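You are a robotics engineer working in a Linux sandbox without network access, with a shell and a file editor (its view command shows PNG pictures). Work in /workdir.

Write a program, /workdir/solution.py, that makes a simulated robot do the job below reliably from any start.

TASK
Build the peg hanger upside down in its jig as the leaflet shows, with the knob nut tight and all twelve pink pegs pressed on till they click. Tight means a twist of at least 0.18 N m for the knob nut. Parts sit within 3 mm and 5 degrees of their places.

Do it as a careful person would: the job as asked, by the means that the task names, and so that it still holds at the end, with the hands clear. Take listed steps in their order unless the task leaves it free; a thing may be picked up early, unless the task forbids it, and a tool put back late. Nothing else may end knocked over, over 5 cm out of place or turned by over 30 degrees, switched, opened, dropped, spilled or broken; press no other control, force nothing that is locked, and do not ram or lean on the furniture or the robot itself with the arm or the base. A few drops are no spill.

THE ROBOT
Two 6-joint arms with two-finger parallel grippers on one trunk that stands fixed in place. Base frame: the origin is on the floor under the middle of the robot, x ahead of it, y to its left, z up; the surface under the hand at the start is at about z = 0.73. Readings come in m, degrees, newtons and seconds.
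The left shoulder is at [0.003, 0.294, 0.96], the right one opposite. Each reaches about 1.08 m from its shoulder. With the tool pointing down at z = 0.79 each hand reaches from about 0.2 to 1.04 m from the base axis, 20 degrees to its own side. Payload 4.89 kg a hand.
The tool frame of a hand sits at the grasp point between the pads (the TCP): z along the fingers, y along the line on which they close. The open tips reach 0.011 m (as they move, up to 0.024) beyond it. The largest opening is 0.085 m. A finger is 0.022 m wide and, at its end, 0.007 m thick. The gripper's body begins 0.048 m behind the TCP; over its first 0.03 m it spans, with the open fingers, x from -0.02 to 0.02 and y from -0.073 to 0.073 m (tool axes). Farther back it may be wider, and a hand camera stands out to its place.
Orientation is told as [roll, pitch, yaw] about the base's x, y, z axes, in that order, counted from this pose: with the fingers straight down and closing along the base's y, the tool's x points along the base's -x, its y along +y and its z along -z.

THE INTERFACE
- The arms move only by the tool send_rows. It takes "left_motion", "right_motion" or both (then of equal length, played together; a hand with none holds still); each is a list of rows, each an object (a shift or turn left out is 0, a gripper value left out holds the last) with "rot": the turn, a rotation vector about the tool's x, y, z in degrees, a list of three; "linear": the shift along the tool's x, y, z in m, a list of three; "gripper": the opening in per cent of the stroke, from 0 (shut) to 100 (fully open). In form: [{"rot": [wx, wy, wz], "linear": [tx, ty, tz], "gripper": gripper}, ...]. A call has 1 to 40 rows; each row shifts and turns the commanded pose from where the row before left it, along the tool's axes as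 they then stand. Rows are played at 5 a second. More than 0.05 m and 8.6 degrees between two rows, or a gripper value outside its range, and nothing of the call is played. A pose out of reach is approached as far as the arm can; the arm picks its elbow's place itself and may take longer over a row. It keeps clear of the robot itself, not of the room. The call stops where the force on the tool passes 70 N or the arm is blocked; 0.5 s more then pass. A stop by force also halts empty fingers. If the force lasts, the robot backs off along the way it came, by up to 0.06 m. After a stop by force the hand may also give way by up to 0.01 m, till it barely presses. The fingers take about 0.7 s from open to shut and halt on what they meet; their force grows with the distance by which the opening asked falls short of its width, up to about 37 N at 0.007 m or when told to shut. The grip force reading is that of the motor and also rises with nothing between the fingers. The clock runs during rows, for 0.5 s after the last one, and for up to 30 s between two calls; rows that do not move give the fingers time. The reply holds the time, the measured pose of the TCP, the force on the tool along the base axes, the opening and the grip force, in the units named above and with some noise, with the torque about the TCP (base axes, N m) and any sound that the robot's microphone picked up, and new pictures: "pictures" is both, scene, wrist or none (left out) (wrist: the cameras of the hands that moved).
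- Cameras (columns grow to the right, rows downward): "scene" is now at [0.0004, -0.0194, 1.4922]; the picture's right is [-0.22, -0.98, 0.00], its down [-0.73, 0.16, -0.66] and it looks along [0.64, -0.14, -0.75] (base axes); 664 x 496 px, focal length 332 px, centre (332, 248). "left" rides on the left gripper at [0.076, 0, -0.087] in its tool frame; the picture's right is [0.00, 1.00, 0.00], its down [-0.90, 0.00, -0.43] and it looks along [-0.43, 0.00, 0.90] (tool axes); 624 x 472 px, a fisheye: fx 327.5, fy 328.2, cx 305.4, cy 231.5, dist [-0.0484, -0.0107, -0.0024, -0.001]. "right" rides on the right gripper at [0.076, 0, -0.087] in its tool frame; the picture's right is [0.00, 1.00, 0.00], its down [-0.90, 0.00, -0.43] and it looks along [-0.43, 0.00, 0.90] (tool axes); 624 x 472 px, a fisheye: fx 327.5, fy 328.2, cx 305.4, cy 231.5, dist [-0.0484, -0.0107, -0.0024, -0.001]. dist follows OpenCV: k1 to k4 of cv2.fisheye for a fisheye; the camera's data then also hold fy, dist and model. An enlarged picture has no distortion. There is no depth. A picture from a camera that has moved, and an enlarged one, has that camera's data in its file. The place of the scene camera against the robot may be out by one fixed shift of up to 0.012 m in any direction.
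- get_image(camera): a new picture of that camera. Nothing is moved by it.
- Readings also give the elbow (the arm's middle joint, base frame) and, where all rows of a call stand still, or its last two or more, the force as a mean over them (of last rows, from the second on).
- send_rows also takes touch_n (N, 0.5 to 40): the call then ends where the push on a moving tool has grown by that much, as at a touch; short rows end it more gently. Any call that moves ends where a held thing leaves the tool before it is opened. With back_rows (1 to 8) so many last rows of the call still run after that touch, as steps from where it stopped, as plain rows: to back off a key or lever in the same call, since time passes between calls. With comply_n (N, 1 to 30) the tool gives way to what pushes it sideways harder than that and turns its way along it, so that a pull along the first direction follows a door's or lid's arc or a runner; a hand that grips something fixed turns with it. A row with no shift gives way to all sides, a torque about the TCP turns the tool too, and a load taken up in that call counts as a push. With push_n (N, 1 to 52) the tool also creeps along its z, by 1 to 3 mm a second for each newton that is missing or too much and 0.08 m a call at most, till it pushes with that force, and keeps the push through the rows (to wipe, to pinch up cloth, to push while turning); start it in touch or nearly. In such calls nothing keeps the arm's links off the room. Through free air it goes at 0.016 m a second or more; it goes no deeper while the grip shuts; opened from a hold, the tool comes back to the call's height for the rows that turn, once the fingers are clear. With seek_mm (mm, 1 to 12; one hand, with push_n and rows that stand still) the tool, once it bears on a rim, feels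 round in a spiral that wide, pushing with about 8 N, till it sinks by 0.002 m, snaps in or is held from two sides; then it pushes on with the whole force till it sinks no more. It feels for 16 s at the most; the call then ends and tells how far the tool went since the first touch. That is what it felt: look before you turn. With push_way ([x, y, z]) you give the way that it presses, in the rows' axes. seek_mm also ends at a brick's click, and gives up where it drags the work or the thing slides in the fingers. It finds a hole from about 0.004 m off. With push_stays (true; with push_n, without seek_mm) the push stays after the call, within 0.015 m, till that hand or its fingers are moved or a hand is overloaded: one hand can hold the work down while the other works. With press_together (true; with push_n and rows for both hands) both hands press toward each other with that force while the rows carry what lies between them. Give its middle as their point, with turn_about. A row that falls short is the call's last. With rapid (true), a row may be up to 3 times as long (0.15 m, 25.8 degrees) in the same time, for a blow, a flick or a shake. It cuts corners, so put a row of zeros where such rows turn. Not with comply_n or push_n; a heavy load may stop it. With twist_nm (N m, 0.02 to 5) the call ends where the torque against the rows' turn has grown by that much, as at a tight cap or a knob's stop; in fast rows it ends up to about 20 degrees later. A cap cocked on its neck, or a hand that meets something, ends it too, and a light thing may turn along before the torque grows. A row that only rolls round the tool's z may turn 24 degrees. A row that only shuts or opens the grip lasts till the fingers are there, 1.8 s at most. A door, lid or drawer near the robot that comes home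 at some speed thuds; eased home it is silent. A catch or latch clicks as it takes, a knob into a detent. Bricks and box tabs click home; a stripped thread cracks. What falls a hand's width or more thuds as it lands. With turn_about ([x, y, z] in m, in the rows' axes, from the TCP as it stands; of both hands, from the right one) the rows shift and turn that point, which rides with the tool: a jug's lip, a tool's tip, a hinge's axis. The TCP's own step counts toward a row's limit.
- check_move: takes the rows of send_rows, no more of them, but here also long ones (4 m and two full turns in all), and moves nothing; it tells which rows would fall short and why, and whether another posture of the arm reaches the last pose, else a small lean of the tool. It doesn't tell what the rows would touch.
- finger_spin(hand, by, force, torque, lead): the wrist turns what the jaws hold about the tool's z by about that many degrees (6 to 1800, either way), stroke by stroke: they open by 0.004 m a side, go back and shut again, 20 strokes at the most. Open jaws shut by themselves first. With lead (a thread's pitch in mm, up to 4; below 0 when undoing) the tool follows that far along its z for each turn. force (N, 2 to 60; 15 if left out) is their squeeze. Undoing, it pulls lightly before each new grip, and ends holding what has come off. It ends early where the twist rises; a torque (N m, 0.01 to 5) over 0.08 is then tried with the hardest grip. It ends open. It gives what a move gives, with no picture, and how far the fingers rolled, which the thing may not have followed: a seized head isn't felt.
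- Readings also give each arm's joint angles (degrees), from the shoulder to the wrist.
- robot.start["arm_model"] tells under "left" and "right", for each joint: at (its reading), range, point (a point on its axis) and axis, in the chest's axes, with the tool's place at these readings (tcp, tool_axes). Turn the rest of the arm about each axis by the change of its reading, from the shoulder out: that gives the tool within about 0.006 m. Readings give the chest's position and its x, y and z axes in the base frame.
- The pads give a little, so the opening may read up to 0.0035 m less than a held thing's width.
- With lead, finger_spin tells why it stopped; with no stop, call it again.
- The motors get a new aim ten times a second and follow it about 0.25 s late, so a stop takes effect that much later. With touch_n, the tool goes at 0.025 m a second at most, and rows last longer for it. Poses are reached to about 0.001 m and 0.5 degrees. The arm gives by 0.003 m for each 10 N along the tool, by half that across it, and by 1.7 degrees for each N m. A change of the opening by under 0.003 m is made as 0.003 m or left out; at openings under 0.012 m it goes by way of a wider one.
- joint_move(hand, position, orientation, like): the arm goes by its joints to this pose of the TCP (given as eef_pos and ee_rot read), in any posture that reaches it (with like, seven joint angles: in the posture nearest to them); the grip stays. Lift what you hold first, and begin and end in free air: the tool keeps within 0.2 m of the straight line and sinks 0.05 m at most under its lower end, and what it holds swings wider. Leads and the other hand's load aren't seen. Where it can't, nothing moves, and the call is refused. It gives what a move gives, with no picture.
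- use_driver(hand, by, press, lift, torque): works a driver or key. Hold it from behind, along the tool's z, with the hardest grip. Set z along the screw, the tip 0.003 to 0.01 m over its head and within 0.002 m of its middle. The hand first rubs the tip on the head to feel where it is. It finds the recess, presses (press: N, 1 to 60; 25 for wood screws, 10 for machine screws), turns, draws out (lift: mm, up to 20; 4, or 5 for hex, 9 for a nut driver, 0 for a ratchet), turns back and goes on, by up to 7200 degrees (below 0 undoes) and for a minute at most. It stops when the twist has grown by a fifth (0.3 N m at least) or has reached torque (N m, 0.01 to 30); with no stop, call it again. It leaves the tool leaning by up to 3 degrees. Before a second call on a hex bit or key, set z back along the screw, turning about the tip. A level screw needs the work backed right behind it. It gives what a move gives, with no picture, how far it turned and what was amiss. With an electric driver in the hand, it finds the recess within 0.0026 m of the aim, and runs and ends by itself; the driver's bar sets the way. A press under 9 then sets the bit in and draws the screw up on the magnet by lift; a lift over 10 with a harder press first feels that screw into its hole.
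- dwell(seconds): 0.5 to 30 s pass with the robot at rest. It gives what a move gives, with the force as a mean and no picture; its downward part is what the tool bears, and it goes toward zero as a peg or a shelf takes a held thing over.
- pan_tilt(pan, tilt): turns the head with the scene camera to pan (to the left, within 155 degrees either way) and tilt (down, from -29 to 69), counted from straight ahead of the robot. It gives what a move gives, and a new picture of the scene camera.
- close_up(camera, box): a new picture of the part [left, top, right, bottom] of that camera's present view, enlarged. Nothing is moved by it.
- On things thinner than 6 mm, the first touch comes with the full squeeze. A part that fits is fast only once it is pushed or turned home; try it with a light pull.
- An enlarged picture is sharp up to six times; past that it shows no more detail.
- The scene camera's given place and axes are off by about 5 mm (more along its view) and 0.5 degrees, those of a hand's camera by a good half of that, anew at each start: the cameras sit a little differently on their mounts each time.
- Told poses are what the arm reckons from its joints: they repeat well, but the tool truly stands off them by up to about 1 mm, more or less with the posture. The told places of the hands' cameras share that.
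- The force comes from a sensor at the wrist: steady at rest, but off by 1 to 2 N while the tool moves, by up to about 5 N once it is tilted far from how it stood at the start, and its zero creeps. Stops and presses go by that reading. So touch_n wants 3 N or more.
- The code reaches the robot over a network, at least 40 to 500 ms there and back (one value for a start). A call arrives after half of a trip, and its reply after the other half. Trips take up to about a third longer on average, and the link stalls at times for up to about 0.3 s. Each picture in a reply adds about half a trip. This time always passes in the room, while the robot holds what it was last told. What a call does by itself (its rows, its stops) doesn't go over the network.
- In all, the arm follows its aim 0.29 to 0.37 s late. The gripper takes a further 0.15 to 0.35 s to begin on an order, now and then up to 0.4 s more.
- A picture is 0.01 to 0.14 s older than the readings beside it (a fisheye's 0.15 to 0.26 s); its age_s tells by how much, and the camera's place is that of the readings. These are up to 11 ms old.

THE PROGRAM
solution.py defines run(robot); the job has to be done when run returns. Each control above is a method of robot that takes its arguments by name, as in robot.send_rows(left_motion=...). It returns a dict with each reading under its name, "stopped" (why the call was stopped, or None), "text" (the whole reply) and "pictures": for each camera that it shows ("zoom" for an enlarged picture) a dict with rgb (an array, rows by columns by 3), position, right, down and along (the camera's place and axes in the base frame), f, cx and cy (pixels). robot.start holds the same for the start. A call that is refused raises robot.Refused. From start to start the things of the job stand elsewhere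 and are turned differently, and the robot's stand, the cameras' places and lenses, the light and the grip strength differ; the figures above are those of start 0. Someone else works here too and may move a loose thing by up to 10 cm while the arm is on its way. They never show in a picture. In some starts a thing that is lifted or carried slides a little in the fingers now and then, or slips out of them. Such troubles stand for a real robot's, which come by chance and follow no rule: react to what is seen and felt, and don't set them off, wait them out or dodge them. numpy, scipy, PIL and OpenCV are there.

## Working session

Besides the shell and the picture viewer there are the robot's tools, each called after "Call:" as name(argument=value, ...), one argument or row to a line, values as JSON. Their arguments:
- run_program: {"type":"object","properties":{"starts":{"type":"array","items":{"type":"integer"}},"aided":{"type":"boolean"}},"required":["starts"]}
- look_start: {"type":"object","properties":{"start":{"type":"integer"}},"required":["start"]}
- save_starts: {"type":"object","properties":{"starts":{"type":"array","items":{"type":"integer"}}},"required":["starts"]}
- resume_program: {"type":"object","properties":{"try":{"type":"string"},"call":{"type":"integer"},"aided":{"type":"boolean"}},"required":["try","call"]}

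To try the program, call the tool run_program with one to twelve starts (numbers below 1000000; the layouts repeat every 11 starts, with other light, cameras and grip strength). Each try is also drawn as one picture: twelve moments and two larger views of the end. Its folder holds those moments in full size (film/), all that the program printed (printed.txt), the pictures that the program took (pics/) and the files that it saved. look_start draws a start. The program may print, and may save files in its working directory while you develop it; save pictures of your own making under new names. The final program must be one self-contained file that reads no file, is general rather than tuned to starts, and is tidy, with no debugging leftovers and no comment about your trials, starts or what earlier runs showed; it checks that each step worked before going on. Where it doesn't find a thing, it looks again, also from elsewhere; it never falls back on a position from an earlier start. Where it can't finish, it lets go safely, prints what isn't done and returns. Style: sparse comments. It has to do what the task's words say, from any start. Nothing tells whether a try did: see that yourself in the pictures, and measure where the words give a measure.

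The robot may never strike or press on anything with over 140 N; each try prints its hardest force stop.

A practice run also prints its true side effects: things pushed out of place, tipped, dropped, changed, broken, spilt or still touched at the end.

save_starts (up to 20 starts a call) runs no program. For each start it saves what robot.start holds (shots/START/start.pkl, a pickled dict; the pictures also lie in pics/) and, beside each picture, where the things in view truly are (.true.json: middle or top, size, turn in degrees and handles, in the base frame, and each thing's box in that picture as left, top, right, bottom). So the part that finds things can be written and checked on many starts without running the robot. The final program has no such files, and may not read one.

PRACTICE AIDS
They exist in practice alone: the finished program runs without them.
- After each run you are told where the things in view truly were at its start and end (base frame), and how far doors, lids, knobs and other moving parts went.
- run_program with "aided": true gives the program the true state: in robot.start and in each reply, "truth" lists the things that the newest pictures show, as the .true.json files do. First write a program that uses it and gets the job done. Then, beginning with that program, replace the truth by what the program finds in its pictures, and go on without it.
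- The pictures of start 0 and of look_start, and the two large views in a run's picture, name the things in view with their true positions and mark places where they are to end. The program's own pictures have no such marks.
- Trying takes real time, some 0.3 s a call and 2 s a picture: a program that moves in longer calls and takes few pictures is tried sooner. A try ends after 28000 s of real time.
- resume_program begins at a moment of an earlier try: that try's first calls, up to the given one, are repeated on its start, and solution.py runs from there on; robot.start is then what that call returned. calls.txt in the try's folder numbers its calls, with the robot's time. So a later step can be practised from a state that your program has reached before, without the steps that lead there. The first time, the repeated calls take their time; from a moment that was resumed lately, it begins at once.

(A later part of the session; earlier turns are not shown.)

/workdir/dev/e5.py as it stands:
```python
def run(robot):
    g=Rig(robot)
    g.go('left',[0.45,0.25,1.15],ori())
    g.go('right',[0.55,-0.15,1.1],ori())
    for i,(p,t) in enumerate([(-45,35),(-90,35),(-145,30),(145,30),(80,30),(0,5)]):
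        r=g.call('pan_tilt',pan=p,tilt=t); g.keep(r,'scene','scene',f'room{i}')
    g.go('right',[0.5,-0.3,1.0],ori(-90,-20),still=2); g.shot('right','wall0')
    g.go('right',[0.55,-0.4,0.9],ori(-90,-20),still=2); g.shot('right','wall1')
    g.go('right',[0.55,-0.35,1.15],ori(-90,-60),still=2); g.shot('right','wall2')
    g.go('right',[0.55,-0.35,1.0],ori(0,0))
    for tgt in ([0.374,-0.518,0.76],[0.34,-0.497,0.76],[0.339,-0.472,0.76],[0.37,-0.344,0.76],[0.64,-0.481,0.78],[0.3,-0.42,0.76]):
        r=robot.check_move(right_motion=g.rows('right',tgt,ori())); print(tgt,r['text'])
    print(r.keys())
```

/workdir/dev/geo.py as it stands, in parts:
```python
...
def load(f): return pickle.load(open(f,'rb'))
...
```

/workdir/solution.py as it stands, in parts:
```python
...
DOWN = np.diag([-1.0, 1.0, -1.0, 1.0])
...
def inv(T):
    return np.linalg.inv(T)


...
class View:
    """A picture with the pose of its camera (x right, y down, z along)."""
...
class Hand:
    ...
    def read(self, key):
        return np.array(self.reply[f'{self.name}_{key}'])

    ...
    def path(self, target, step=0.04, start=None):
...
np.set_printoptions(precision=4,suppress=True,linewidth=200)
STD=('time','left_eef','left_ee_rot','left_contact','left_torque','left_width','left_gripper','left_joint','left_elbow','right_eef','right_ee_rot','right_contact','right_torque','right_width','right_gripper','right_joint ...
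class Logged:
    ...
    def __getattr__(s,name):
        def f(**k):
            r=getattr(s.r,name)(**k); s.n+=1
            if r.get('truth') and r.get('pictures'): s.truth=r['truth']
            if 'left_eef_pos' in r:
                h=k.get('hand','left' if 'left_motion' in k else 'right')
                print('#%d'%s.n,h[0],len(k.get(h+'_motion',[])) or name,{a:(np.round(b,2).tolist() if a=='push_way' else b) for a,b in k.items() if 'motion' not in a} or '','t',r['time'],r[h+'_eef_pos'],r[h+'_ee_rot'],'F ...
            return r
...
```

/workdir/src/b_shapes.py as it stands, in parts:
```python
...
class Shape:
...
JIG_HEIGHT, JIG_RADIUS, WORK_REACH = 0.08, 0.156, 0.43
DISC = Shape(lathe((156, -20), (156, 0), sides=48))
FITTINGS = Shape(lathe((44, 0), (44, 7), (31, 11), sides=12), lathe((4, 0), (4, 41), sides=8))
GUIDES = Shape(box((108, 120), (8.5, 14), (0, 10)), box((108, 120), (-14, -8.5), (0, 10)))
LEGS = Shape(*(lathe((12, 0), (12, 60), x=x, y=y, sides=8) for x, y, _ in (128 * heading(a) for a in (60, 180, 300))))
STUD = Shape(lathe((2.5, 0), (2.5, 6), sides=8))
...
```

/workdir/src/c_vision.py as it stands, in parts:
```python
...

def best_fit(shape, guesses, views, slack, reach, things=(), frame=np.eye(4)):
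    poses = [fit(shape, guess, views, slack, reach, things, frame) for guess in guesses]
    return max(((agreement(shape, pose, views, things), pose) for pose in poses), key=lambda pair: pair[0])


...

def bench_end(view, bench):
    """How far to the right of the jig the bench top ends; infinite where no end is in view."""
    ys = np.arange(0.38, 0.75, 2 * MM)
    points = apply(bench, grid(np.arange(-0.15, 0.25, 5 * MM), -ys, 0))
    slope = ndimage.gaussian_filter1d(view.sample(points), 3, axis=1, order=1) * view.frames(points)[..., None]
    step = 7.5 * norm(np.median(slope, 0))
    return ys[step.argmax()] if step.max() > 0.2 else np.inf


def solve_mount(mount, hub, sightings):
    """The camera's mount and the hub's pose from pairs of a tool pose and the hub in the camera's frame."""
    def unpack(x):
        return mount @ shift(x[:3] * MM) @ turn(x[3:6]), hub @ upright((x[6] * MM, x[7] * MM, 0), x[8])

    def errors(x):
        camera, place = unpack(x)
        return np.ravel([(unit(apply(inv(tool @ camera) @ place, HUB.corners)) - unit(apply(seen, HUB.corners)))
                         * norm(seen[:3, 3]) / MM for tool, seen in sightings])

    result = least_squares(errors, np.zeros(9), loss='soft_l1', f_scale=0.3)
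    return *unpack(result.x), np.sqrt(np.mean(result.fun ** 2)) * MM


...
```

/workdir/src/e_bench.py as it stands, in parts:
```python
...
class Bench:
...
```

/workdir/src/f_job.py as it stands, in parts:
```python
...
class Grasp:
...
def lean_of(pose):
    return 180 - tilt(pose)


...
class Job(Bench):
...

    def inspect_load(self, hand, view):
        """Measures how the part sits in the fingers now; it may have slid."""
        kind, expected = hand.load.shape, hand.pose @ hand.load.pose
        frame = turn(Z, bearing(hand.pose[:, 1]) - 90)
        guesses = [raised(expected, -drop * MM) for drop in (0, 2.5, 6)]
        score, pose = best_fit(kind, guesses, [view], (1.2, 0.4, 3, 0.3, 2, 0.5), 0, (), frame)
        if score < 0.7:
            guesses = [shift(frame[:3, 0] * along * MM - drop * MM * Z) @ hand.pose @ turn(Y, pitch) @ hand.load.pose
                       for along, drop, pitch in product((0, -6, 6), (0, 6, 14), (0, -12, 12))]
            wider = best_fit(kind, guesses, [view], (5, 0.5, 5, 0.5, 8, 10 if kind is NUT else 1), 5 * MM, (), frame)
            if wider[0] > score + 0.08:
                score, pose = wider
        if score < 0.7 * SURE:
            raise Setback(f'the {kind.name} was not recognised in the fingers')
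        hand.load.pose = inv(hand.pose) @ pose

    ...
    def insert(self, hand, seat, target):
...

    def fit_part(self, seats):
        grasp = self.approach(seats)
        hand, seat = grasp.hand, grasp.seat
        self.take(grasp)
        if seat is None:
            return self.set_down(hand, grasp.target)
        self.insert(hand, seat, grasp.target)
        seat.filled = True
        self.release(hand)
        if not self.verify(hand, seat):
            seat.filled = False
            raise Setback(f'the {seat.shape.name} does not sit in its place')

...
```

```bash
cd /workdir && grep -h -i "heard\|rolled" runs/*/printed.txt | cut -c1-420 | head -12; cat runs/012*/calls.txt | head -20; python3 -c "
import pickle
d=pickle.load(open('shots/0/start.pkl','rb'));print({k:(v if k not in('pictures','arm_model','text','truth') else '..') for k,v in d.items()});print({k:(v if k!='rgb' else v.shape) for k,v in d['pictures']['right'].items()})"
```

```text
#21 r finger_spin {'hand': 'right', 'by': 360, 'lead': 1.25, 'torque': 0.25} t 193.5 [0.5195, -0.1398, 0.8737] [0.3, -0.1, 0.0] F [0.09, -0.46, 0.02] T [0.04, -0.01, 0.03] w 0.0 21.0 STOP ['fingers rolled: 0.0', 'strokes: 0', 'stopped: the jaws are shut, and hold nothing']
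#23 r finger_spin {'hand': 'right', 'by': 1800, 'lead': 1.25, 'torque': 0.25} t 196.4 [0.5195, -0.1398, 0.8737] [0.3, -0.1, 0.0] F [0.03, -0.44, 0.01] T [0.08, -0.01, 0.03] w 0.0 21.3 STOP ['fingers rolled: 0.0', 'strokes: 0', 'stopped: the jaws are shut, and hold nothing']
#25 r finger_spin {'hand': 'right', 'by': 1800, 'lead': 1.25, 'torque': 0.25} t 199.2 [0.5195, -0.1398, 0.8737] [0.3, -0.1, 0.0] F [0.04, -0.36, 0.01] T [0.03, 0.01, 0.02] w 0.0 21.4 STOP ['fingers rolled: 0.0', 'strokes: 0', 'stopped: the jaws are shut, and hold nothing']
#24 r finger_spin {'hand': 'right', 'by': 360, 'lead': 1.25, 'torque': 0.25} t 226.6 [0.5191, -0.1393, 0.87] [0.3, -0.4, 0.7] F [0.33, -0.27, -0.45] T [0.04, 0.03, 0.02] w 0.0505 0.0  ['fingers rolled: 360.0', 'strokes: 4']
#26 r finger_spin {'hand': 'right', 'by': 1800, 'lead': 1.25, 'torque': 0.25} t 295.9 [0.5195, -0.1392, 0.8694] [-0.2, -0.4, -129.1] F [-0.02, -0.77, -0.36] T [0.11, -0.03, 0.01] w 0.0505 0.0  ['fingers rolled: 1030.0', 'strokes: 7']
#28 r finger_spin {'hand': 'right', 'by': 1800, 'lead': 1.25, 'torque': 0.25} t 370.4 [0.5189, -0.1401, 0.8681] [-0.1, 0.8, 21.3] F [-0.07, -0.93, -0.59] T [0.12, -0.02, -0.01] w 0.0495 0.1 STOP ['fingers rolled: 796.0', 'strokes: 7', 'stopped: the twist at the wrist rose to the torque asked for']
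#19 r 4  t 404.0 [0.5199, -0.2267, 0.8628] [-0.1, 0.0, 90.3] F [-2.5, -2.01, 12.22] T [0.16, 0.09, 0.0] w 0.0119 37.1  ['heard: snap']
#43 r 10 {'push_n': 40, 'push_way': [-0.0, -0.0, 1.0]} t 443.9 [0.5966, -0.1836, 0.8612] [0.0, 0.3, 150.0] F [-6.99, -3.32, 30.66] T [0.01, 0.26, 0.01] w 0.0119 36.6  ['heard: snap']
#60 r 10 {'push_n': 40, 'seek_mm': 3} t 478.1 [0.4449, -0.182, 0.8644] [-1.2, 2.3, 30.2] F [-1.04, -1.07, 10.34] T [0.17, -0.02, -0.02] w 0.0119 36.9 STOP ['the right tool went since the first touch: [0.0013, 0.0016, -0.0054]', 'heard: snap', 'stopped in row 10 (right hand): it sank and bears again, or is held from two sides; the commanded pose is now the measured one']
#77 r 10 {'push_n': 40, 'push_way': [-0.34, -0.0, 0.94]} t 506.6 [0.5195, -0.0493, 0.8625] [-0.1, 20.2, 89.7] F [-5.52, -6.25, 29.91] T [0.0, 0.27, -0.04] w 0.0119 36.9  ['heard: snap']
1 3.2 s send_rows
2 3.4 s close_up
3 5.4 s send_rows
4 6.8 s send_rows
5 11.1 s send_rows
6 11.2 s close_up
7 14.1 s send_rows
8 15.6 s send_rows
9 17.0 s send_rows
10 18.6 s send_rows
11 18.8 s get_image
12 22.9 s send_rows
13 23.1 s close_up
14 25.0 s send_rows
15 26.7 s send_rows
16 31.1 s send_rows
17 31.3 s close_up
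18 34.4 s send_rows
19 35.9 s send_rows
20 37.3 s send_rows
{'stopped': None, 'text': '..', 'time': 0.0, 'left_eef_pos': [0.5582, 0.0453, 1.0871], 'left_ee_rot': [0.1, 0.0, 0.0], 'left_contact_force': [0.0, 0.0, 0.0], 'left_torque': [0.0, 0.0, 0.0], 'left_width': 0.0851, 'left_gripper_force': 0.0, 'left_joint angles': [24.6, 16.2, 0.0, 79.5, 95.7, 90.1, 24.6], 'left_elbow': [0.1651, 0.3641, 1.3681], 'right_eef_pos': [0.5335, -0.4341, 1.066], 'right_ee_rot': [0.1, 0.1, 0.0], 'right_contact_force': [0.0, 0.0, 0.0], 'right_torque': [0.0, 0.0, 0.0], 'right_width': 0.0851, 'right_gripper_force': 0.0, 'right_joint angles': [-18.2, -4.1, 0.0, 105.2, 101.0, 90.0, -18.1], 'right_elbow': [0.034, -0.4041, 1.3838], 'chest position': [-0.0001, 0.0, 0.9601], 'chest axes': [[1.0, 0.0, 0.0], [0.0, 1.0, 0.0], [0.0, 0.0, 1.0]], 'head pan, tilt': [-12.7, 48.7], 'pictures': '..', 'arm_model': '..'}
{'position': array([ 0.4563, -0.4342,  1.1532]), 'right': array([1.1e-03, 1.0e+00, 8.0e-04]), 'down': array([ 0.9025, -0.0013,  0.4307]), 'along': array([ 4.307e-01,  2.000e-04, -9.025e-01]), 'f': 327.5, 'cx': 305.4, 'cy': 231.5, 'fy': 328.2, 'dist': array([-0.0484, -0.0107, -0.0024, -0.001 ]), 'model': 'fisheye', 'age_s': 0.231, 'rgb': (472, 624, 3)}
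```

View /workdir/start0/pics/000_scene.png

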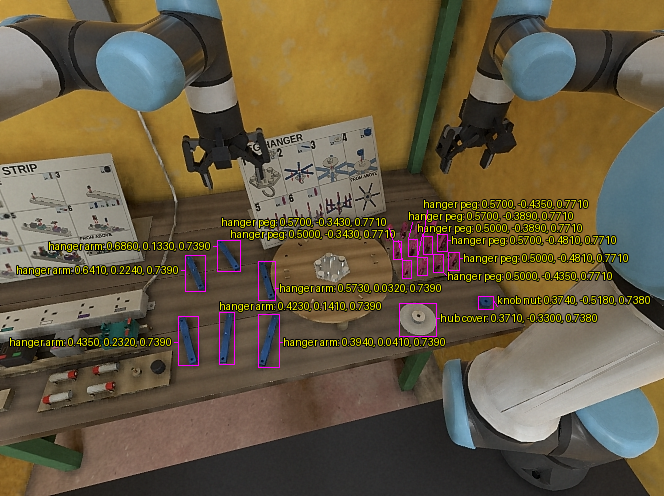

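```bash
cd /workdir && ls runs/012*/pics | head -8; sed -i 's/DISC = Shape(lathe((156, -20), (156, 0), sides=48))/DISC = Shape(lathe((156, -11), (156, 0), sides=48))/; s/lathe((12, 0), (12, 60), x=x/lathe((12, 0), (12, 70), x=x/' src/b_shapes.py
cat > dev/z_dev.py <<'EOF'


# ---- development only ----
import pickle, time, io, traceback, functools, builtins
np.set_printoptions(precision=2, suppress=True, linewidth=200)
_LOG = open('log.txt', 'w', buffering=1)
_S = dict(n=0, depth=0, t=0.0, views=0, robot=None, truth=None)
_STD = ('time', 'left_eef', 'left_ee_rot', 'left_contact', 'left_torque', 'left_width', 'left_gripper', 'left_joint', 'left_elbow', 'right_eef', 'right_ee_rot', 'right_contact', 'right_torque', 'right_width', 'right_gripper', 'right_joint', 'right_elbow', 'chest', 'head pan', 'left joints allow', 'right joints allow', 'left_mean', 'right_mean', 'stops so far')
def _log(*a): builtins.print('  ' * _S['depth'] + ' '.join(str(x) for x in a), file=_LOG)
def print(*a):
    builtins.print('[%d %.0fs]' % (_S['n'], _S['t']), *a); _log('PRINT', *a)
def _show(T): return '%s%s' % (np.round(T[:3, 3] * 1000, 1), np.round(Rotation.from_matrix(T[:3, :3]).as_euler('xyz', degrees=True), 1))
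def _fmt(x):
    if isinstance(x, np.ndarray):
        return _show(x) if x.shape == (4, 4) else str(np.round(x * 1000, 1)) if x.shape == (3,) else 'arr%s' % (x.shape,)
    if isinstance(x, Hand): return x.name
    if isinstance(x, Shape): return getattr(x, 'name', 'shape')
    if isinstance(x, Thing): return '<%s %s>' % (_fmt(x.shape), _show(x.pose))
    if isinstance(x, View): return 'v%d' % getattr(x, 'id', -1)
    if isinstance(x, Grasp): return 'Grasp(%s %s tool %s lean %.0f open %s aside %s -> %s %s)' % (x.hand.name, _fmt(x.part), _show(x.pose @ DOWN), lean_of(x.pose), x.opening, _fmt((x.exit[-1] - x.pose)[:3, 3]) if x.exit else None, 'seat' if x.seat else 'spot', _fmt(x.target))
    if isinstance(x, (list, tuple)): return '[%s]' % ', '.join(_fmt(y) for y in x) if len(x) <= 3 else '[%d]' % len(x)
    if isinstance(x, float): return '%.4g' % x
    return str(x)
class _Logged:
    def __init__(s, robot): s.r = robot; s.start = robot.start; s.Refused = robot.Refused
    def __getattr__(s, name):
        def f(**k):
            r = getattr(s.r, name)(**k); _S['n'] += 1
            if r.get('truth') and r.get('pictures'): _S['truth'] = r['truth']
            if 'left_eef_pos' in r:
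                _S['t'] = r['time']
                h = k.get('hand', 'left' if 'left_motion' in k else 'right')
                _log('#%d' % _S['n'], h[0], len(k.get(h + '_motion', [])) or name, {a: (np.round(b, 2).tolist() if a == 'push_way' else b) for a, b in k.items() if 'motion' not in a} or '', 't', r['time'], r[h + '_eef_pos'], r[h + '_ee_rot'], 'F', r.get(h + '_mean force', r[h + '_contact_force']), 'T', r[h + '_torque'], 'w', r[h + '_width'], r[h + '_gripper_force'], 'STOP' if r['stopped'] else '', [l for l in r['text'].split('\n') if not l.startswith(_STD)] or '', {a: r[a] for a in r if a in ('heard', 'fingers rolled')} or '')
            else: _log('#%d' % _S['n'], name, k if name != 'check_move' else r['text'])
            return r
        return f
_SHAPES = {k: v for k, v in globals().items() if isinstance(v, Shape)}
class _P(pickle.Pickler):
    def persistent_id(s, o):
        if isinstance(o, _Logged): return 'robot'
        if isinstance(o, Shape):
            for k, v in _SHAPES.items():
                if v is o: return k
        if isinstance(o, type) and globals().get(o.__name__) is o and o.__module__ == Shape.__module__: return 'class ' + o.__name__
class _U(pickle.Unpickler):
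    def persistent_load(s, k): return _S['robot'] if k == 'robot' else globals()[k.replace('class ', '')]
def _dump(o, name):
    with open(name, 'wb') as f: _P(f).dump(o)
_vinit = View.__init__
def _view(s, picture, pose=None, blockers=()):
    _vinit(s, picture, pose, blockers)
    job = _S.get('job')
    if pose is not None and job and any(picture is h.lens for h in job.hands): return
    s.id = _S['n']
    d = {k: v for k, v in picture.items() if k != 'rgb'}
    cv2.imwrite('v%03d.png' % s.id, picture['rgb'][..., ::-1], [cv2.IMWRITE_PNG_COMPRESSION, 1])
    hands = [h for h in (job.hands if job else []) if blockers and np.allclose(h.pose, blockers[0].pose)]
    _dump(dict(picture=d, pose=s.pose, tool=hands[0].pose if hands else None, width=hands[0].width if hands else None, truth=_S['truth']), 'v%03d.pkl' % s.id)
View.__init__ = _view
def _trace(owner, name, quiet=False):
    f = owner[name] if isinstance(owner, dict) else getattr(owner, name)
    @functools.wraps(f)
    def g(*a, **k):
        shown = a if isinstance(owner, dict) else a[1:]
        head = '%s(%s)' % (name, ', '.join(_fmt(x) for x in shown[:3]))
        if name in _CHECKPOINTS: _dump(a[0], 'job%03d.pkl' % _S['n'])
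        if not quiet: _log(head)
        _S['depth'] += 1; t0 = time.process_time()
        try: r = f(*a, **k)
        except Exception as e:
            _S['depth'] -= 1; _log('!', name, repr(e)); raise
        _S['depth'] -= 1
        if quiet or r is not None: _log(head if quiet else name, '=>', _fmt(r), '(%.1fs)' % (time.process_time() - t0))
        if name in ('survey', 'prepare'):
            for p in a[0].loose: _log('   loose', _fmt(p))
        if name == 'inspect_load': _log('   load', _fmt(a[1].load), 'world', _show(a[1].pose @ a[1].load.pose))
        if name == 'seated': _log('   off', _show(inv(a[1].target) @ a[1].pose))
        return r
    if isinstance(owner, dict): owner[name] = g
    else: setattr(owner, name, g)
_CHECKPOINTS = ('fit_part', 'tighten', 'recover', 'audit', 'finish')
_SKIP = 'things lay_out screens from_hub hands_for reaches clear level_of within_reach missing grasps find_exit placing seat_targets spot_targets build likeliest admit'.split()
for _c in (Bench, Job):
    for _n, _f in list(vars(_c).items()):
        if callable(_f) and not _n.startswith('_') and _n not in _SKIP: _trace(_c, _n, _n in ('plan',))
for _n in ('best_fit', 'solve_mount', 'bench_end'): _trace(globals(), _n, True)
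_jinit = Bench.__init__
def _job(s, robot): _jinit(s, robot); _S['job'] = s
Bench.__init__ = _job
_run = run
def run(robot):
    _S['robot'] = _Logged(robot)
    try: _main(_S['robot'])
    except Exception: traceback.print_exc(file=_LOG); builtins.print(traceback.format_exc())
    print('end, cpu %.0f' % time.process_time())
def _resume(path, n):
    job = _S['job'] = _U(open(path, 'rb')).load(); _S['n'] = n
    return job
def _main(robot): _run(robot)
EOF
cat > dev/build.sh <<'EOF'
#!/bin/bash
cd /workdir; cat src/[a-y]_*.py dev/z_dev.py $1 > solution.py; python3 -c "import ast;ast.parse(open('/workdir/solution.py').read())"
EOF
chmod +x dev/build.sh; dev/build.sh; cd /tmp && python3 -c "
import sys;sys.path.insert(0,'/workdir');import solution"
```

```text
233_zoom.json
233_zoom.png
236_zoom.json
236_zoom.png
239_zoom.json
239_zoom.png
242_zoom.json
242_zoom.png
```

Call:
run_program(
  starts=[0],
  aided=true,
)

```text
start 0: the program ran to its end; ended at 1120 s after 413 calls; force stops 0; side effects: none; picture: runs/014_start0/film.png
truly, at the start (base frame, m): hanger arm middle [0.394, 0.041, 0.739], turned -21.0 degrees; hanger arm middle [0.423, 0.141, 0.739], turned -8.0 degrees; hanger arm middle [0.435, 0.232, 0.739], turned 15.0 degrees; hanger arm middle [0.573, 0.032, 0.739], turned 8.0 degrees; hanger arm middle [0.686, 0.133, 0.739], turned 23.0 degrees; hanger arm middle [0.641, 0.224, 0.739], turned 19.0 degrees; hub cover middle [0.371, -0.33, 0.738], turned -73.0 degrees; knob nut middle [0.374, -0.518, 0.738], turned -118.0 degrees; hanger peg middle [0.5, -0.343, 0.771], turned -90.0 degrees; hanger peg middle [0.5, -0.389, 0.771], turned -90.0 degrees; hanger peg middle [0.5, -0.435, 0.771], turned -90.0 degrees;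 hanger peg middle [0.5, -0.481, 0.771], turned -90.0 degrees; hanger peg middle [0.57, -0.343, 0.771], turned -90.0 degrees; hanger peg middle [0.57, -0.389, 0.771], turned -90.0 degrees; hanger peg middle [0.57, -0.435, 0.771], turned -90.0 degrees; hanger peg middle [0.57, -0.481, 0.771], turned -90.0 degrees
truly, at the end (base frame, m): hanger arm middle [0.594, -0.183, 0.819], turned -30.0 degrees; hanger arm middle [0.52, -0.225, 0.819], turned -90.0 degrees; hanger arm middle [0.594, -0.097, 0.819], turned 30.0 degrees; hanger arm middle [0.52, -0.055, 0.819], turned 90.0 degrees; hanger arm middle [0.446, -0.182, 0.819], turned -150.0 degrees; hanger arm middle [0.446, -0.097, 0.819], turned 150.0 degrees; hub cover middle [0.52, -0.14, 0.83], turned -83.0 degrees; knob nut middle [0.52, -0.14, 0.847], turned -90.0 degrees; hanger peg middle [0.52, -0.052, 0.853], turned -89.0 degrees; hanger peg middle [0.596, -0.096, 0.853], turned 30.0 degrees; hanger peg middle [0.519, -0.002, 0.854], turned -90.0 degrees; hanger peg middle [0.64, -0.209, 0.853], turned -30.0 degrees; hanger peg middle [0.444, -0.096, 0.853], turned -29.0 degrees; hanger peg middle [0.596, -0.184, 0.853], turned -30.0 degrees; hanger peg middle [0.4, -0.071, 0.853], turned -29.0 degrees; hanger peg middle [0.401, -0.209, 0.853], turned -150.0 degrees
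[117 289s] Trying again: the arm slipped out of the fingers.
[347 933s] Trying again: the peg does not sit in its place.
[386 1057s] Trying again: the peg did not go on.
[413 1120s] Not finished: the left hand has no clear way.
[413 1120s] end, cpu 91
```

```bash
cd /workdir/runs/014_start0 && du -sh . && wc log.txt && sed -n 1,150p log.txt | cut -c1-230
```

```text
142M	.
  1417  22065 144016 log.txt
prepare()
  find_jig()
    #1 close_up {'camera': 'scene', 'box': [284, 235, 375, 307]}
    best_fit(shape, [4], [v1]) => [0.8354, [ 520.6 -134.7  810.7][ 0.3 -0.7 30.3]] (0.1s)
    bench_end(v0, [ 520.6 -134.7  730.7][0.  0.  0.3]) => 0.47 (0.0s)
    bench_end(v1, [ 520.6 -134.7  730.7][0.  0.  0.3]) => 0.47 (0.0s)
  find_jig => v0 (0.4s)
  park(left)
    travel(left, [ 420.   400.  1130.7][180.   0. 180.])
      #2 l 15  t 4.5 [0.42, 0.3994, 1.1302] [0.1, 0.0, 0.0] F [-0.07, 0.34, -0.35] T [0.08, -0.03, 0.0] w 0.0851 0.0   
    travel => True (0.1s)
  calibrate(right)
    travel(right, [ 520.6 -134.7 1010.7][180.   0. 180.])
      #3 r 13  t 9.0 [0.5207, -0.1347, 1.0108] [0.0, 0.1, 0.0] F [0.38, -0.17, 0.16] T [0.05, 0.01, 0.02] w 0.0 30.0   
    travel => True (0.0s)
    sight_hub(right, [ 520.6 -134.7  810.7][ 0.3 -0.7 30.3], [0, 20, -20])
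      #4 close_up {'camera': 'right', 'box': [214, 72, 394, 256]}
      best_fit(shape, [[ 520.6 -134.7  810.7][ 0.3 -0.7 30.3], [ 520.6 -134.7  810.7][ 0.  -0.8 50.3], [ 520.6 -134.7  810.7][ 0.5 -0.6 10.3]], [v4]) => [0.983, [ 520.9 -141.5  811.9][-0.1 -0.3 29.9]] (0.1s)
    sight_hub => [ 520.9 -141.5  811.9][-0.1 -0.3 29.9] (0.2s)
    #5 r 5  t 11.3 [0.6162, -0.142, 0.8662] [0.0, 0.2, 0.0] F [-0.1, -0.3, 0.7] T [0.05, -0.02, 0.01] w 0.0 29.6   
    #6 r 19 {'touch_n': 5} t 14.8 [0.6166, -0.142, 0.8329] [-0.1, -0.3, 0.0] F [0.3, 0.1, 1.3] T [0.01, 0.03, 0.01] w 0.0 28.9 STOP ["stopped in row 14 (right hand): the force on the tool changed by as much as was asked; the comma
    #7 r 2  t 16.7 [0.6162, -0.142, 0.8929] [0.0, -0.3, 0.0] F [0.3, -0.2, 0.1] T [0.03, 0.04, -0.02] w 0.0851 0.0   
    #8 r 5  t 18.5 [0.5512, -0.0821, 0.8987] [0.1, 0.2, 0.0] F [0.02, -0.25, 0.22] T [0.08, 0.04, -0.01] w 0.0851 0.1   
    sight_hub(right, [ 520.9 -141.5  808.7][ 0.   0.  29.9])
      #9 close_up {'camera': 'right', 'box': [116, 62, 300, 265]}
      best_fit(shape, [[ 520.9 -141.5  808.7][ 0.   0.  29.9]], [v9]) => [0.9478, [ 520.3 -141.   811.5][-0.2 -0.2 29.9]] (0.0s)
    sight_hub => [ 520.3 -141.   811.5][-0.2 -0.2 29.9] (0.1s)
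    #10 r 5  t 20.8 [0.551, -0.2013, 0.8984] [0.1, 0.2, 0.0] F [-0.04, -0.74, 0.37] T [0.01, 0.01, 0.0] w 0.0851 0.0   
    sight_hub(right, [ 520.9 -141.5  808.7][ 0.   0.  29.9])
      #11 close_up {'camera': 'right', 'box': [309, 63, 493, 266]}
      best_fit(shape, [[ 520.9 -141.5  808.7][ 0.   0.  29.9]], [v11]) => [0.9435, [ 520.5 -141.1  811. ][-0.4 -0.1 29.9]] (0.0s)
    sight_hub => [ 520.5 -141.1  811. ][-0.4 -0.1 29.9] (0.1s)
    #12 r 16  t 25.1 [0.5206, -0.1415, 0.8889] [0.1, 0.2, -115.1] F [0.2, -0.38, 0.3] T [0.07, 0.04, 0.0] w 0.0851 0.1   
    sight_hub(right, [ 520.9 -141.5  808.7][ 0.   0.  29.9])
      #13 close_up {'camera': 'right', 'box': [208, 113, 409, 311]}
      best_fit(shape, [[ 520.9 -141.5  808.7][ 0.   0.  29.9]], [v13]) => [0.9391, [ 517.8 -140.   811.6][ 0.1  0.4 29.9]] (0.1s)
    sight_hub => [ 517.8 -140.   811.6][ 0.1  0.4 29.9] (0.1s)
    #14 r 30  t 32.3 [0.5211, -0.1416, 0.8891] [0.0, 0.1, 115.2] F [0.11, -0.48, 0.24] T [0.1, 0.03, -0.01] w 0.0851 0.1   
    sight_hub(right, [ 520.9 -141.5  808.7][ 0.   0.  29.9])
      #15 close_up {'camera': 'right', 'box': [201, 113, 401, 311]}
      best_fit(shape, [[ 520.9 -141.5  808.7][ 0.   0.  29.9]], [v15]) => [0.9295, [ 520.1 -138.7  811.6][ 0.3 -0.2 29.9]] (0.1s)
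    sight_hub => [ 520.1 -138.7  811.6][ 0.3 -0.2 29.9] (0.1s)
    solve_mount([ 76.   0. -87.][-25.5   0.   90. ], [ 520.9 -141.5  808.7][ 0.   0.  29.9], [5]) => [[ 75.8   0.5 -84.8][-25.1   0.2  89.9], [ 519.4 -139.8  808.7][ 0.  0. 30.], 6.432e-05] (0.0s)
  calibrate => [ 519.4 -139.8  808.7][ 0.  0. 30.] (0.7s)
  bench_end(v15, [ 519.4 -139.8  728.7][ 0.  0. -0.]) => 0.466 (0.0s)
  survey([ 539.3 -409.8  728.7])
    aim_camera(right, [ 443.1 -382.7 1058.7], [ 539.3 -409.8  728.7])
      travel(right, [ 461.8 -321.3  964.7][-169.6   -8.8  -92.6])
        #16 r 10  t 35.7 [0.4622, -0.321, 0.9655] [-10.2, 8.9, 87.7] F [0.13, -0.99, 0.57] T [0.06, 0.06, 0.01] w 0.0851 0.0   
      travel => True (0.0s)
    aim_camera => True (0.0s)
    #17 get_image {'camera': 'right'}
    aim_camera(right, [ 546.7 -509.6 1058.7], [ 539.3 -409.8  728.7])
      travel(right, [ 547.3 -433.8  973.8][-180.    0.  -90.])
        #18 r 8  t 38.4 [0.5481, -0.4338, 0.9744] [0.0, 0.1, 90.0] F [0.19, -0.3, 0.39] T [0.0, 0.0, -0.01] w 0.0851 0.1   
      travel => True (0.0s)
    aim_camera => True (0.0s)
    #19 get_image {'camera': 'right'}
    aim_camera(right, [ 630.5 -368.8 1058.7], [ 539.3 -409.8  728.7])
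      travel(right, [ 613.2 -310.4  962.6][169.8 -10.6 -87.3])
        #20 r 8  t 41.2 [0.6132, -0.3102, 0.9629] [10.2, 10.5, 92.7] F [0.36, -0.72, 0.18] T [0.11, -0.01, -0.02] w 0.0851 0.0   
      travel => True (0.0s)
    aim_camera => True (0.0s)
    #21 get_image {'camera': 'right'}
    find_standing([v17, v19, v21], [ 539.3 -409.8  728.7])
      best_fit(peg, [4], [v17, v19, v21]) => [0.9001, [ 639.3 -480.1  739.4][  0.2   0.2 -90.1]] (0.4s)
      best_fit(peg, [4], [v17, v19, v21]) => [0.8891, [ 569.9 -388.3  738. ][-0.1  0.  91. ]] (0.4s)
      best_fit(peg, [4], [v17, v19, v21]) => [0.8987, [ 639.3 -434.4  739.3][-0.   0.1 91.9]] (0.4s)
      best_fit(peg, [4], [v17, v19, v21]) => [0.8889, [ 569.8 -434.2  737.9][-0.2 -0.1 90.7]] (0.4s)
      best_fit(peg, [4], [v17, v19, v21]) => [0.8686, [ 639.5 -342.1  738.7][ -0.1   0.2 -84.9]] (0.4s)
      best_fit(peg, [4], [v17, v19, v21]) => [0.869, [ 569.2 -480.   739.2][-0.2 -0.3 84.1]] (0.4s)
      best_fit(peg, [4], [v17, v19, v21]) => [0.8754, [ 639.3 -388.6  739. ][ 0.1 -0.1 92.9]] (0.4s)
      best_fit(peg, [4], [v17, v19, v21]) => [0.8771, [ 499.1 -479.9  738.8][ 0.4 -0.3 87.5]] (0.4s)
      best_fit(peg, [4], [v17, v19, v21]) => [0.8793, [ 499.7 -388.3  738. ][ 0.1 -0.1 88.4]] (0.4s)
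      best_fit(peg, [4], [v17, v19, v21]) => [0.865, [ 570.  -342.4  738.6][-0.2  0.  92.7]] (0.4s)
      best_fit(peg, [4], [v17, v19, v21]) => [0.8638, [ 500.4 -342.2  738.4][-0.1 -0.3 89.3]] (0.4s)
      best_fit(peg, [4], [v17, v19, v21]) => [0.8738, [ 499.5 -434.4  738.3][ 0.1 -0.1 90.9]] (0.4s)
    find_lying([v17, v19, v21], arm)
    find_lying([v17, v19, v21], cover)
      best_fit(cover, [[ 206.1 -438.2  728.7][  0.    0.  178.7], [ 206.1 -438.2  745.7][180.    0.  178.7]], [v17, v19, v21]) => [0.3225, [ 200.4 -425.8  766.3][-176.9   34.7 -174.4]] (0.6s)
      best_fit(cover, [[ 206.1 -438.2  728.7][  0.    0.  178.7]], [v17, v19, v21]) => [0.1779, [ 202.  -440.6  728.8][   0.1    0.1 -176.4]] (0.3s)
      best_fit(cover, [[ 372.1 -330.3  728.7][   0.     0.  -145.8], [ 372.1 -330.3  745.7][ 180.     0.  -145.8]], [v17, v19, v21]) => [0.9131, [ 371.3 -329.6  730.3][  -0.8   -0.4 -147.2]] (0.5s)
      best_fit(cover, [[ 372.1 -330.3  728.7][   0.     0.  -145.8]], [v17, v19, v21]) => [0.9131, [ 371.3 -329.6  730.2][  -0.6   -0.3 -147.1]] (0.3s)
      best_fit(cover, [[ 266.2 -159.2  728.7][  0.    0.  137.4], [ 266.2 -159.2  745.7][180.   -0.  137.4]], [v17, v19, v21]) => [0.128, [ 270.2 -146.3  753.5][177.3   3.  135.8]] (0.3s)
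      best_fit(cover, [[ 266.2 -159.2  728.7][  0.    0.  137.4]], [v17, v19, v21]) => [0, [ 274.4 -149.7  728.8][  0.    0.  131.6]] (0.2s)
      best_fit(cover, [[731.9  44.5 728.7][ 0.   0.  77.9], [731.9  44.5 745.7][180.    0.   77.9]], [v17, v19, v21]) => [0.4675, [762.2  49.  728.4][-16.4  -2.8  83.7]] (0.4s)
      best_fit(cover, [[731.9  44.5 728.7][ 0.   0.  77.9]], [v17, v19, v21]) => [0.3337, [737.4  29.8 728.3][-0.   0.  73.9]] (0.2s)
      best_fit(cover, [[209.3  20.3 728.7][  0.    0.  112.1], [209.3  20.3 745.7][180.    0.  112.1]], [v17, v19, v21]) => [0, [209.3  20.3 728.7][  0.    0.  112.1]] (0.3s)
      best_fit(cover, [[209.3  20.3 728.7][  0.    0.  112.1]], [v17, v19, v21]) => [0, [209.3  20.3 728.7][  0.    0.  112.1]] (0.1s)
      best_fit(cover, [[ 276.  -183.5  728.7][  0.    0.  130.4], [ 276.  -183.5  745.7][180.    0.  130.4]], [v17, v19, v21]) => [0.103, [ 278.2 -186.7  725.4][-11.9   4.3 125. ]] (0.4s)
      best_fit(cover, [[ 276.  -183.5  728.7][  0.    0.  130.4]], [v17, v19, v21]) => [0, [ 284.2 -190.6  728.7][  0.    0.  133.4]] (0.2s)
      best_fit(cover, [[722.7  -9.  728.7][ 0.   0.  98.5], [722.7  -9.  745.7][-180.     0.    98.5]], [v17, v19, v21]) => [0.5261, [706.3 -27.8 760.7][-166.8   -2.7  105.5]] (0.4s)
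      best_fit(cover, [[722.7  -9.  728.7][ 0.   0.  98.5]], [v17, v19, v21]) => [0.3671, [718.4   1.  729. ][-0.1  0.1 99.7]] (0.2s)
    find_lying([v17, v19, v21], knob nut)
      best_fit(knob nut, [18], [v17, v19, v21]) => [0.907, [ 373.3 -517.4  728.3][  -0.1   -2.5 -118.9]] (2.6s)
      best_fit(knob nut, [6], [v17, v19, v21]) => [0.906, [ 373.8 -516.9  728.6][  0.2   0.1 120.9]] (0.8s)
      best_fit(knob nut, [18], [v17, v19, v21]) => [0.5929, [ 832.4 -161.5  735.8][  77.    23.4 -135.8]] (1.9s)
      best_fit(knob nut, [6], [v17, v19, v21]) => [0.5109, [ 826.3 -159.2  728.4][ -0.    0.  149.8]] (0.6s)
      best_fit(knob nut, [18], [v17, v19, v21]) => [0.5841, [347.7  48.  729.5][  7.8   0.1 120.2]] (2.1s)
      best_fit(knob nut, [6], [v17, v19, v21]) => [0.4655, [349.7  50.6 728.7][  0.    0.  125.5]] (0.6s)
      best_fit(knob nut, [18], [v17, v19, v21]) => [0, [719.  147.9 728.7][   0.     0.  -142.7]] (1.5s)
      best_fit(knob nut, [6], [v17, v19, v21]) => [0, [719.  147.9 728.7][   0.     0.  -142.7]] (0.5s)
     loose <peg [ 639.3 -480.1  739.4][  0.2   0.2 -90.1]>
     loose <peg [ 569.9 -388.3  738. ][-0.1  0.  91. ]>
     loose <peg [ 639.3 -434.4  739.3][-0.   0.1 91.9]>
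     loose <peg [ 569.8 -434.2  737.9][-0.2 -0.1 90.7]>
     loose <peg [ 639.5 -342.1  738.7][ -0.1   0.2 -84.9]>
     loose <peg [ 569.2 -480.   739.2][-0.2 -0.3 84.1]>
     loose <peg [ 639.3 -388.6  739. ][ 0.1 -0.1 92.9]>
     loose <peg [ 499.1 -479.9  738.8][ 0.4 -0.3 87.5]>
     loose <peg [ 499.7 -388.3  738. ][ 0.1 -0.1 88.4]>
     loose <peg [ 570.  -342.4  738.6][-0.2  0.  92.7]>
     loose <peg [ 500.4 -342.2  738.4][-0.1 -0.3 89.3]>
     loose <peg [ 499.5 -434.4  738.3][ 0.1 -0.1 90.9]>
     loose <cover [ 371.3 -329.6  730.2][  -0.6   -0.3 -147.1]>
     loose <knob nut [ 373.8 -516.9  728.6][  0.2   0.1 120.9]>
  calibrate(left)
    travel(left, [ 519.4 -139.8 1008.7][180.   0. 180.])
      park(right)
        travel(right, [ 420.  -400.  1128.7][180.   0. 180.])
          #22 r 21  t 67.3 [0.4204, -0.3998, 1.1291] [-0.2, -0.1, 0.0] F [0.01, -0.32, 0.27] T [0.01, 0.03, 0.0] w 0.0851 0.1   
        travel => True (0.0s)
      #23 l 21  t 73.4 [0.52, -0.139, 1.0086] [0.1, -0.1, 0.0] F [0.46, 0.28, -0.37] T [-0.02, 0.03, 0.02] w 0.0 29.4   
    travel => True (0.1s)
    sight_hub(left, [ 519.4 -139.8  808.7][ 0.  0. 30.], [0, 20, -20])
      #24 close_up {'camera': 'left', 'box': [213, 71, 393, 254]}
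      best_fit(shape, [[ 519.4 -139.8  808.7][ 0.  0. 30.], [ 519.4 -139.8  808.7][ 0.  0. 50.], [ 519.4 -139.8  808.7][ 0.  0. 10.]], [v24]) => [0.98, [ 525.  -138.2  812.8][-0.  -0.3 29.6]] (0.2s)
    sight_hub => [ 525.  -138.2  812.8][-0.  -0.3 29.6] (0.2s)
    #25 l 5  t 75.8 [0.6195, -0.1394, 0.8669] [0.1, 0.0, 0.0] F [-0.6, 0.4, -0.3] T [-0.07, -0.1, 0.02] w 0.0 30.1   
    #26 l 19 {'touch_n': 5} t 79.2 [0.6194, -0.1392, 0.8338] [0.1, -0.1, 0.0] F [-0.5, 0.3, 1.2] T [-0.05, -0.07, 0.02] w 0.0 29.8 STOP ["stopped in row 14 (left hand): the force on the tool changed by as much as was asked; the co
    #27 l 2  t 80.5 [0.6195, -0.1395, 0.8944] [0.0, 0.1, 0.0] F [0.1, 0.3, -0.3] T [-0.05, 0.03, -0.01] w 0.0851 0.1   
    #28 l 5  t 82.3 [0.5551, -0.0776, 0.8992] [0.0, 0.1, 0.0] F [-0.13, 0.3, -0.22] T [0.04, 0.02, 0.0] w 0.0851 0.2   
    sight_hub(left, [ 525.  -138.2  809.6][ 0.   0.  29.6])
      #29 close_up {'camera': 'left', 'box': [115, 62, 298, 265]}
      best_fit(shape, [[ 525.  -138.2  809.6][ 0.   0.  29.6]], [v29]) => [0.9574, [ 523.7 -138.2  812.3][-0.  -0.3 29.5]] (0.1s)
    sight_hub => [ 523.7 -138.2  812.3][-0.  -0.3 29.5] (0.1s)
    #30 l 6  t 84.7 [0.5547, -0.1987, 0.8988] [0.0, 0.1, 0.0] F [0.13, 0.3, 0.15] T [-0.12, 0.02, 0.0] w 0.0851 0.1   
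    sight_hub(left, [ 525.  -138.2  809.6][ 0.   0.  29.6])
      #31 close_up {'camera': 'left', 'box': [310, 63, 494, 266]}
      best_fit(shape, [[ 525.  -138.2  809.6][ 0.   0.  29.6]], [v31]) => [0.9397, [ 524.5 -138.9  812.4][-0.2 -0.2 29.6]] (0.1s)
    sight_hub => [ 524.5 -138.9  812.4][-0.2 -0.2 29.6] (0.1s)
    #32 l 16  t 89.1 [0.5257, -0.138, 0.8889] [-0.1, 0.2, 114.9] F [0.38, 0.12, -0.22] T [-0.01, 0.04, 0.0] w 0.0851 0.1   
    sight_hub(left, [ 525.  -138.2  809.6][ 0.   0.  29.6])
      #33 close_up {'camera': 'left', 'box': [202, 114, 403, 312]}
      best_fit(shape, [[ 525.  -138.2  809.6][ 0.   0.  29.6]], [v33]) => [0.9024, [ 516.3 -136.4  812.5][ 0.2 -0.2 29.6]] (0.1s)
    sight_hub => [ 516.3 -136.4  812.5][ 0.2 -0.2 29.6] (0.1s)
    #34 l 30  t 96.3 [0.5257, -0.138, 0.889] [0.0, -0.1, -115.0] F [0.08, 0.22, -0.13] T [0.0, -0.02, 0.0] w 0.0851 0.1   
    sight_hub(left, [ 525.  -138.2  809.6][ 0.   0.  29.6])
      #35 close_up {'camera': 'left', 'box': [207, 114, 408, 312]}
      best_fit(shape, [[ 525.  -138.2  809.6][ 0.   0.  29.6]], [v35]) => [0.8977, [ 518.8 -144.5  812.5][-0.1 -0.  29.5]] (0.0s)
```

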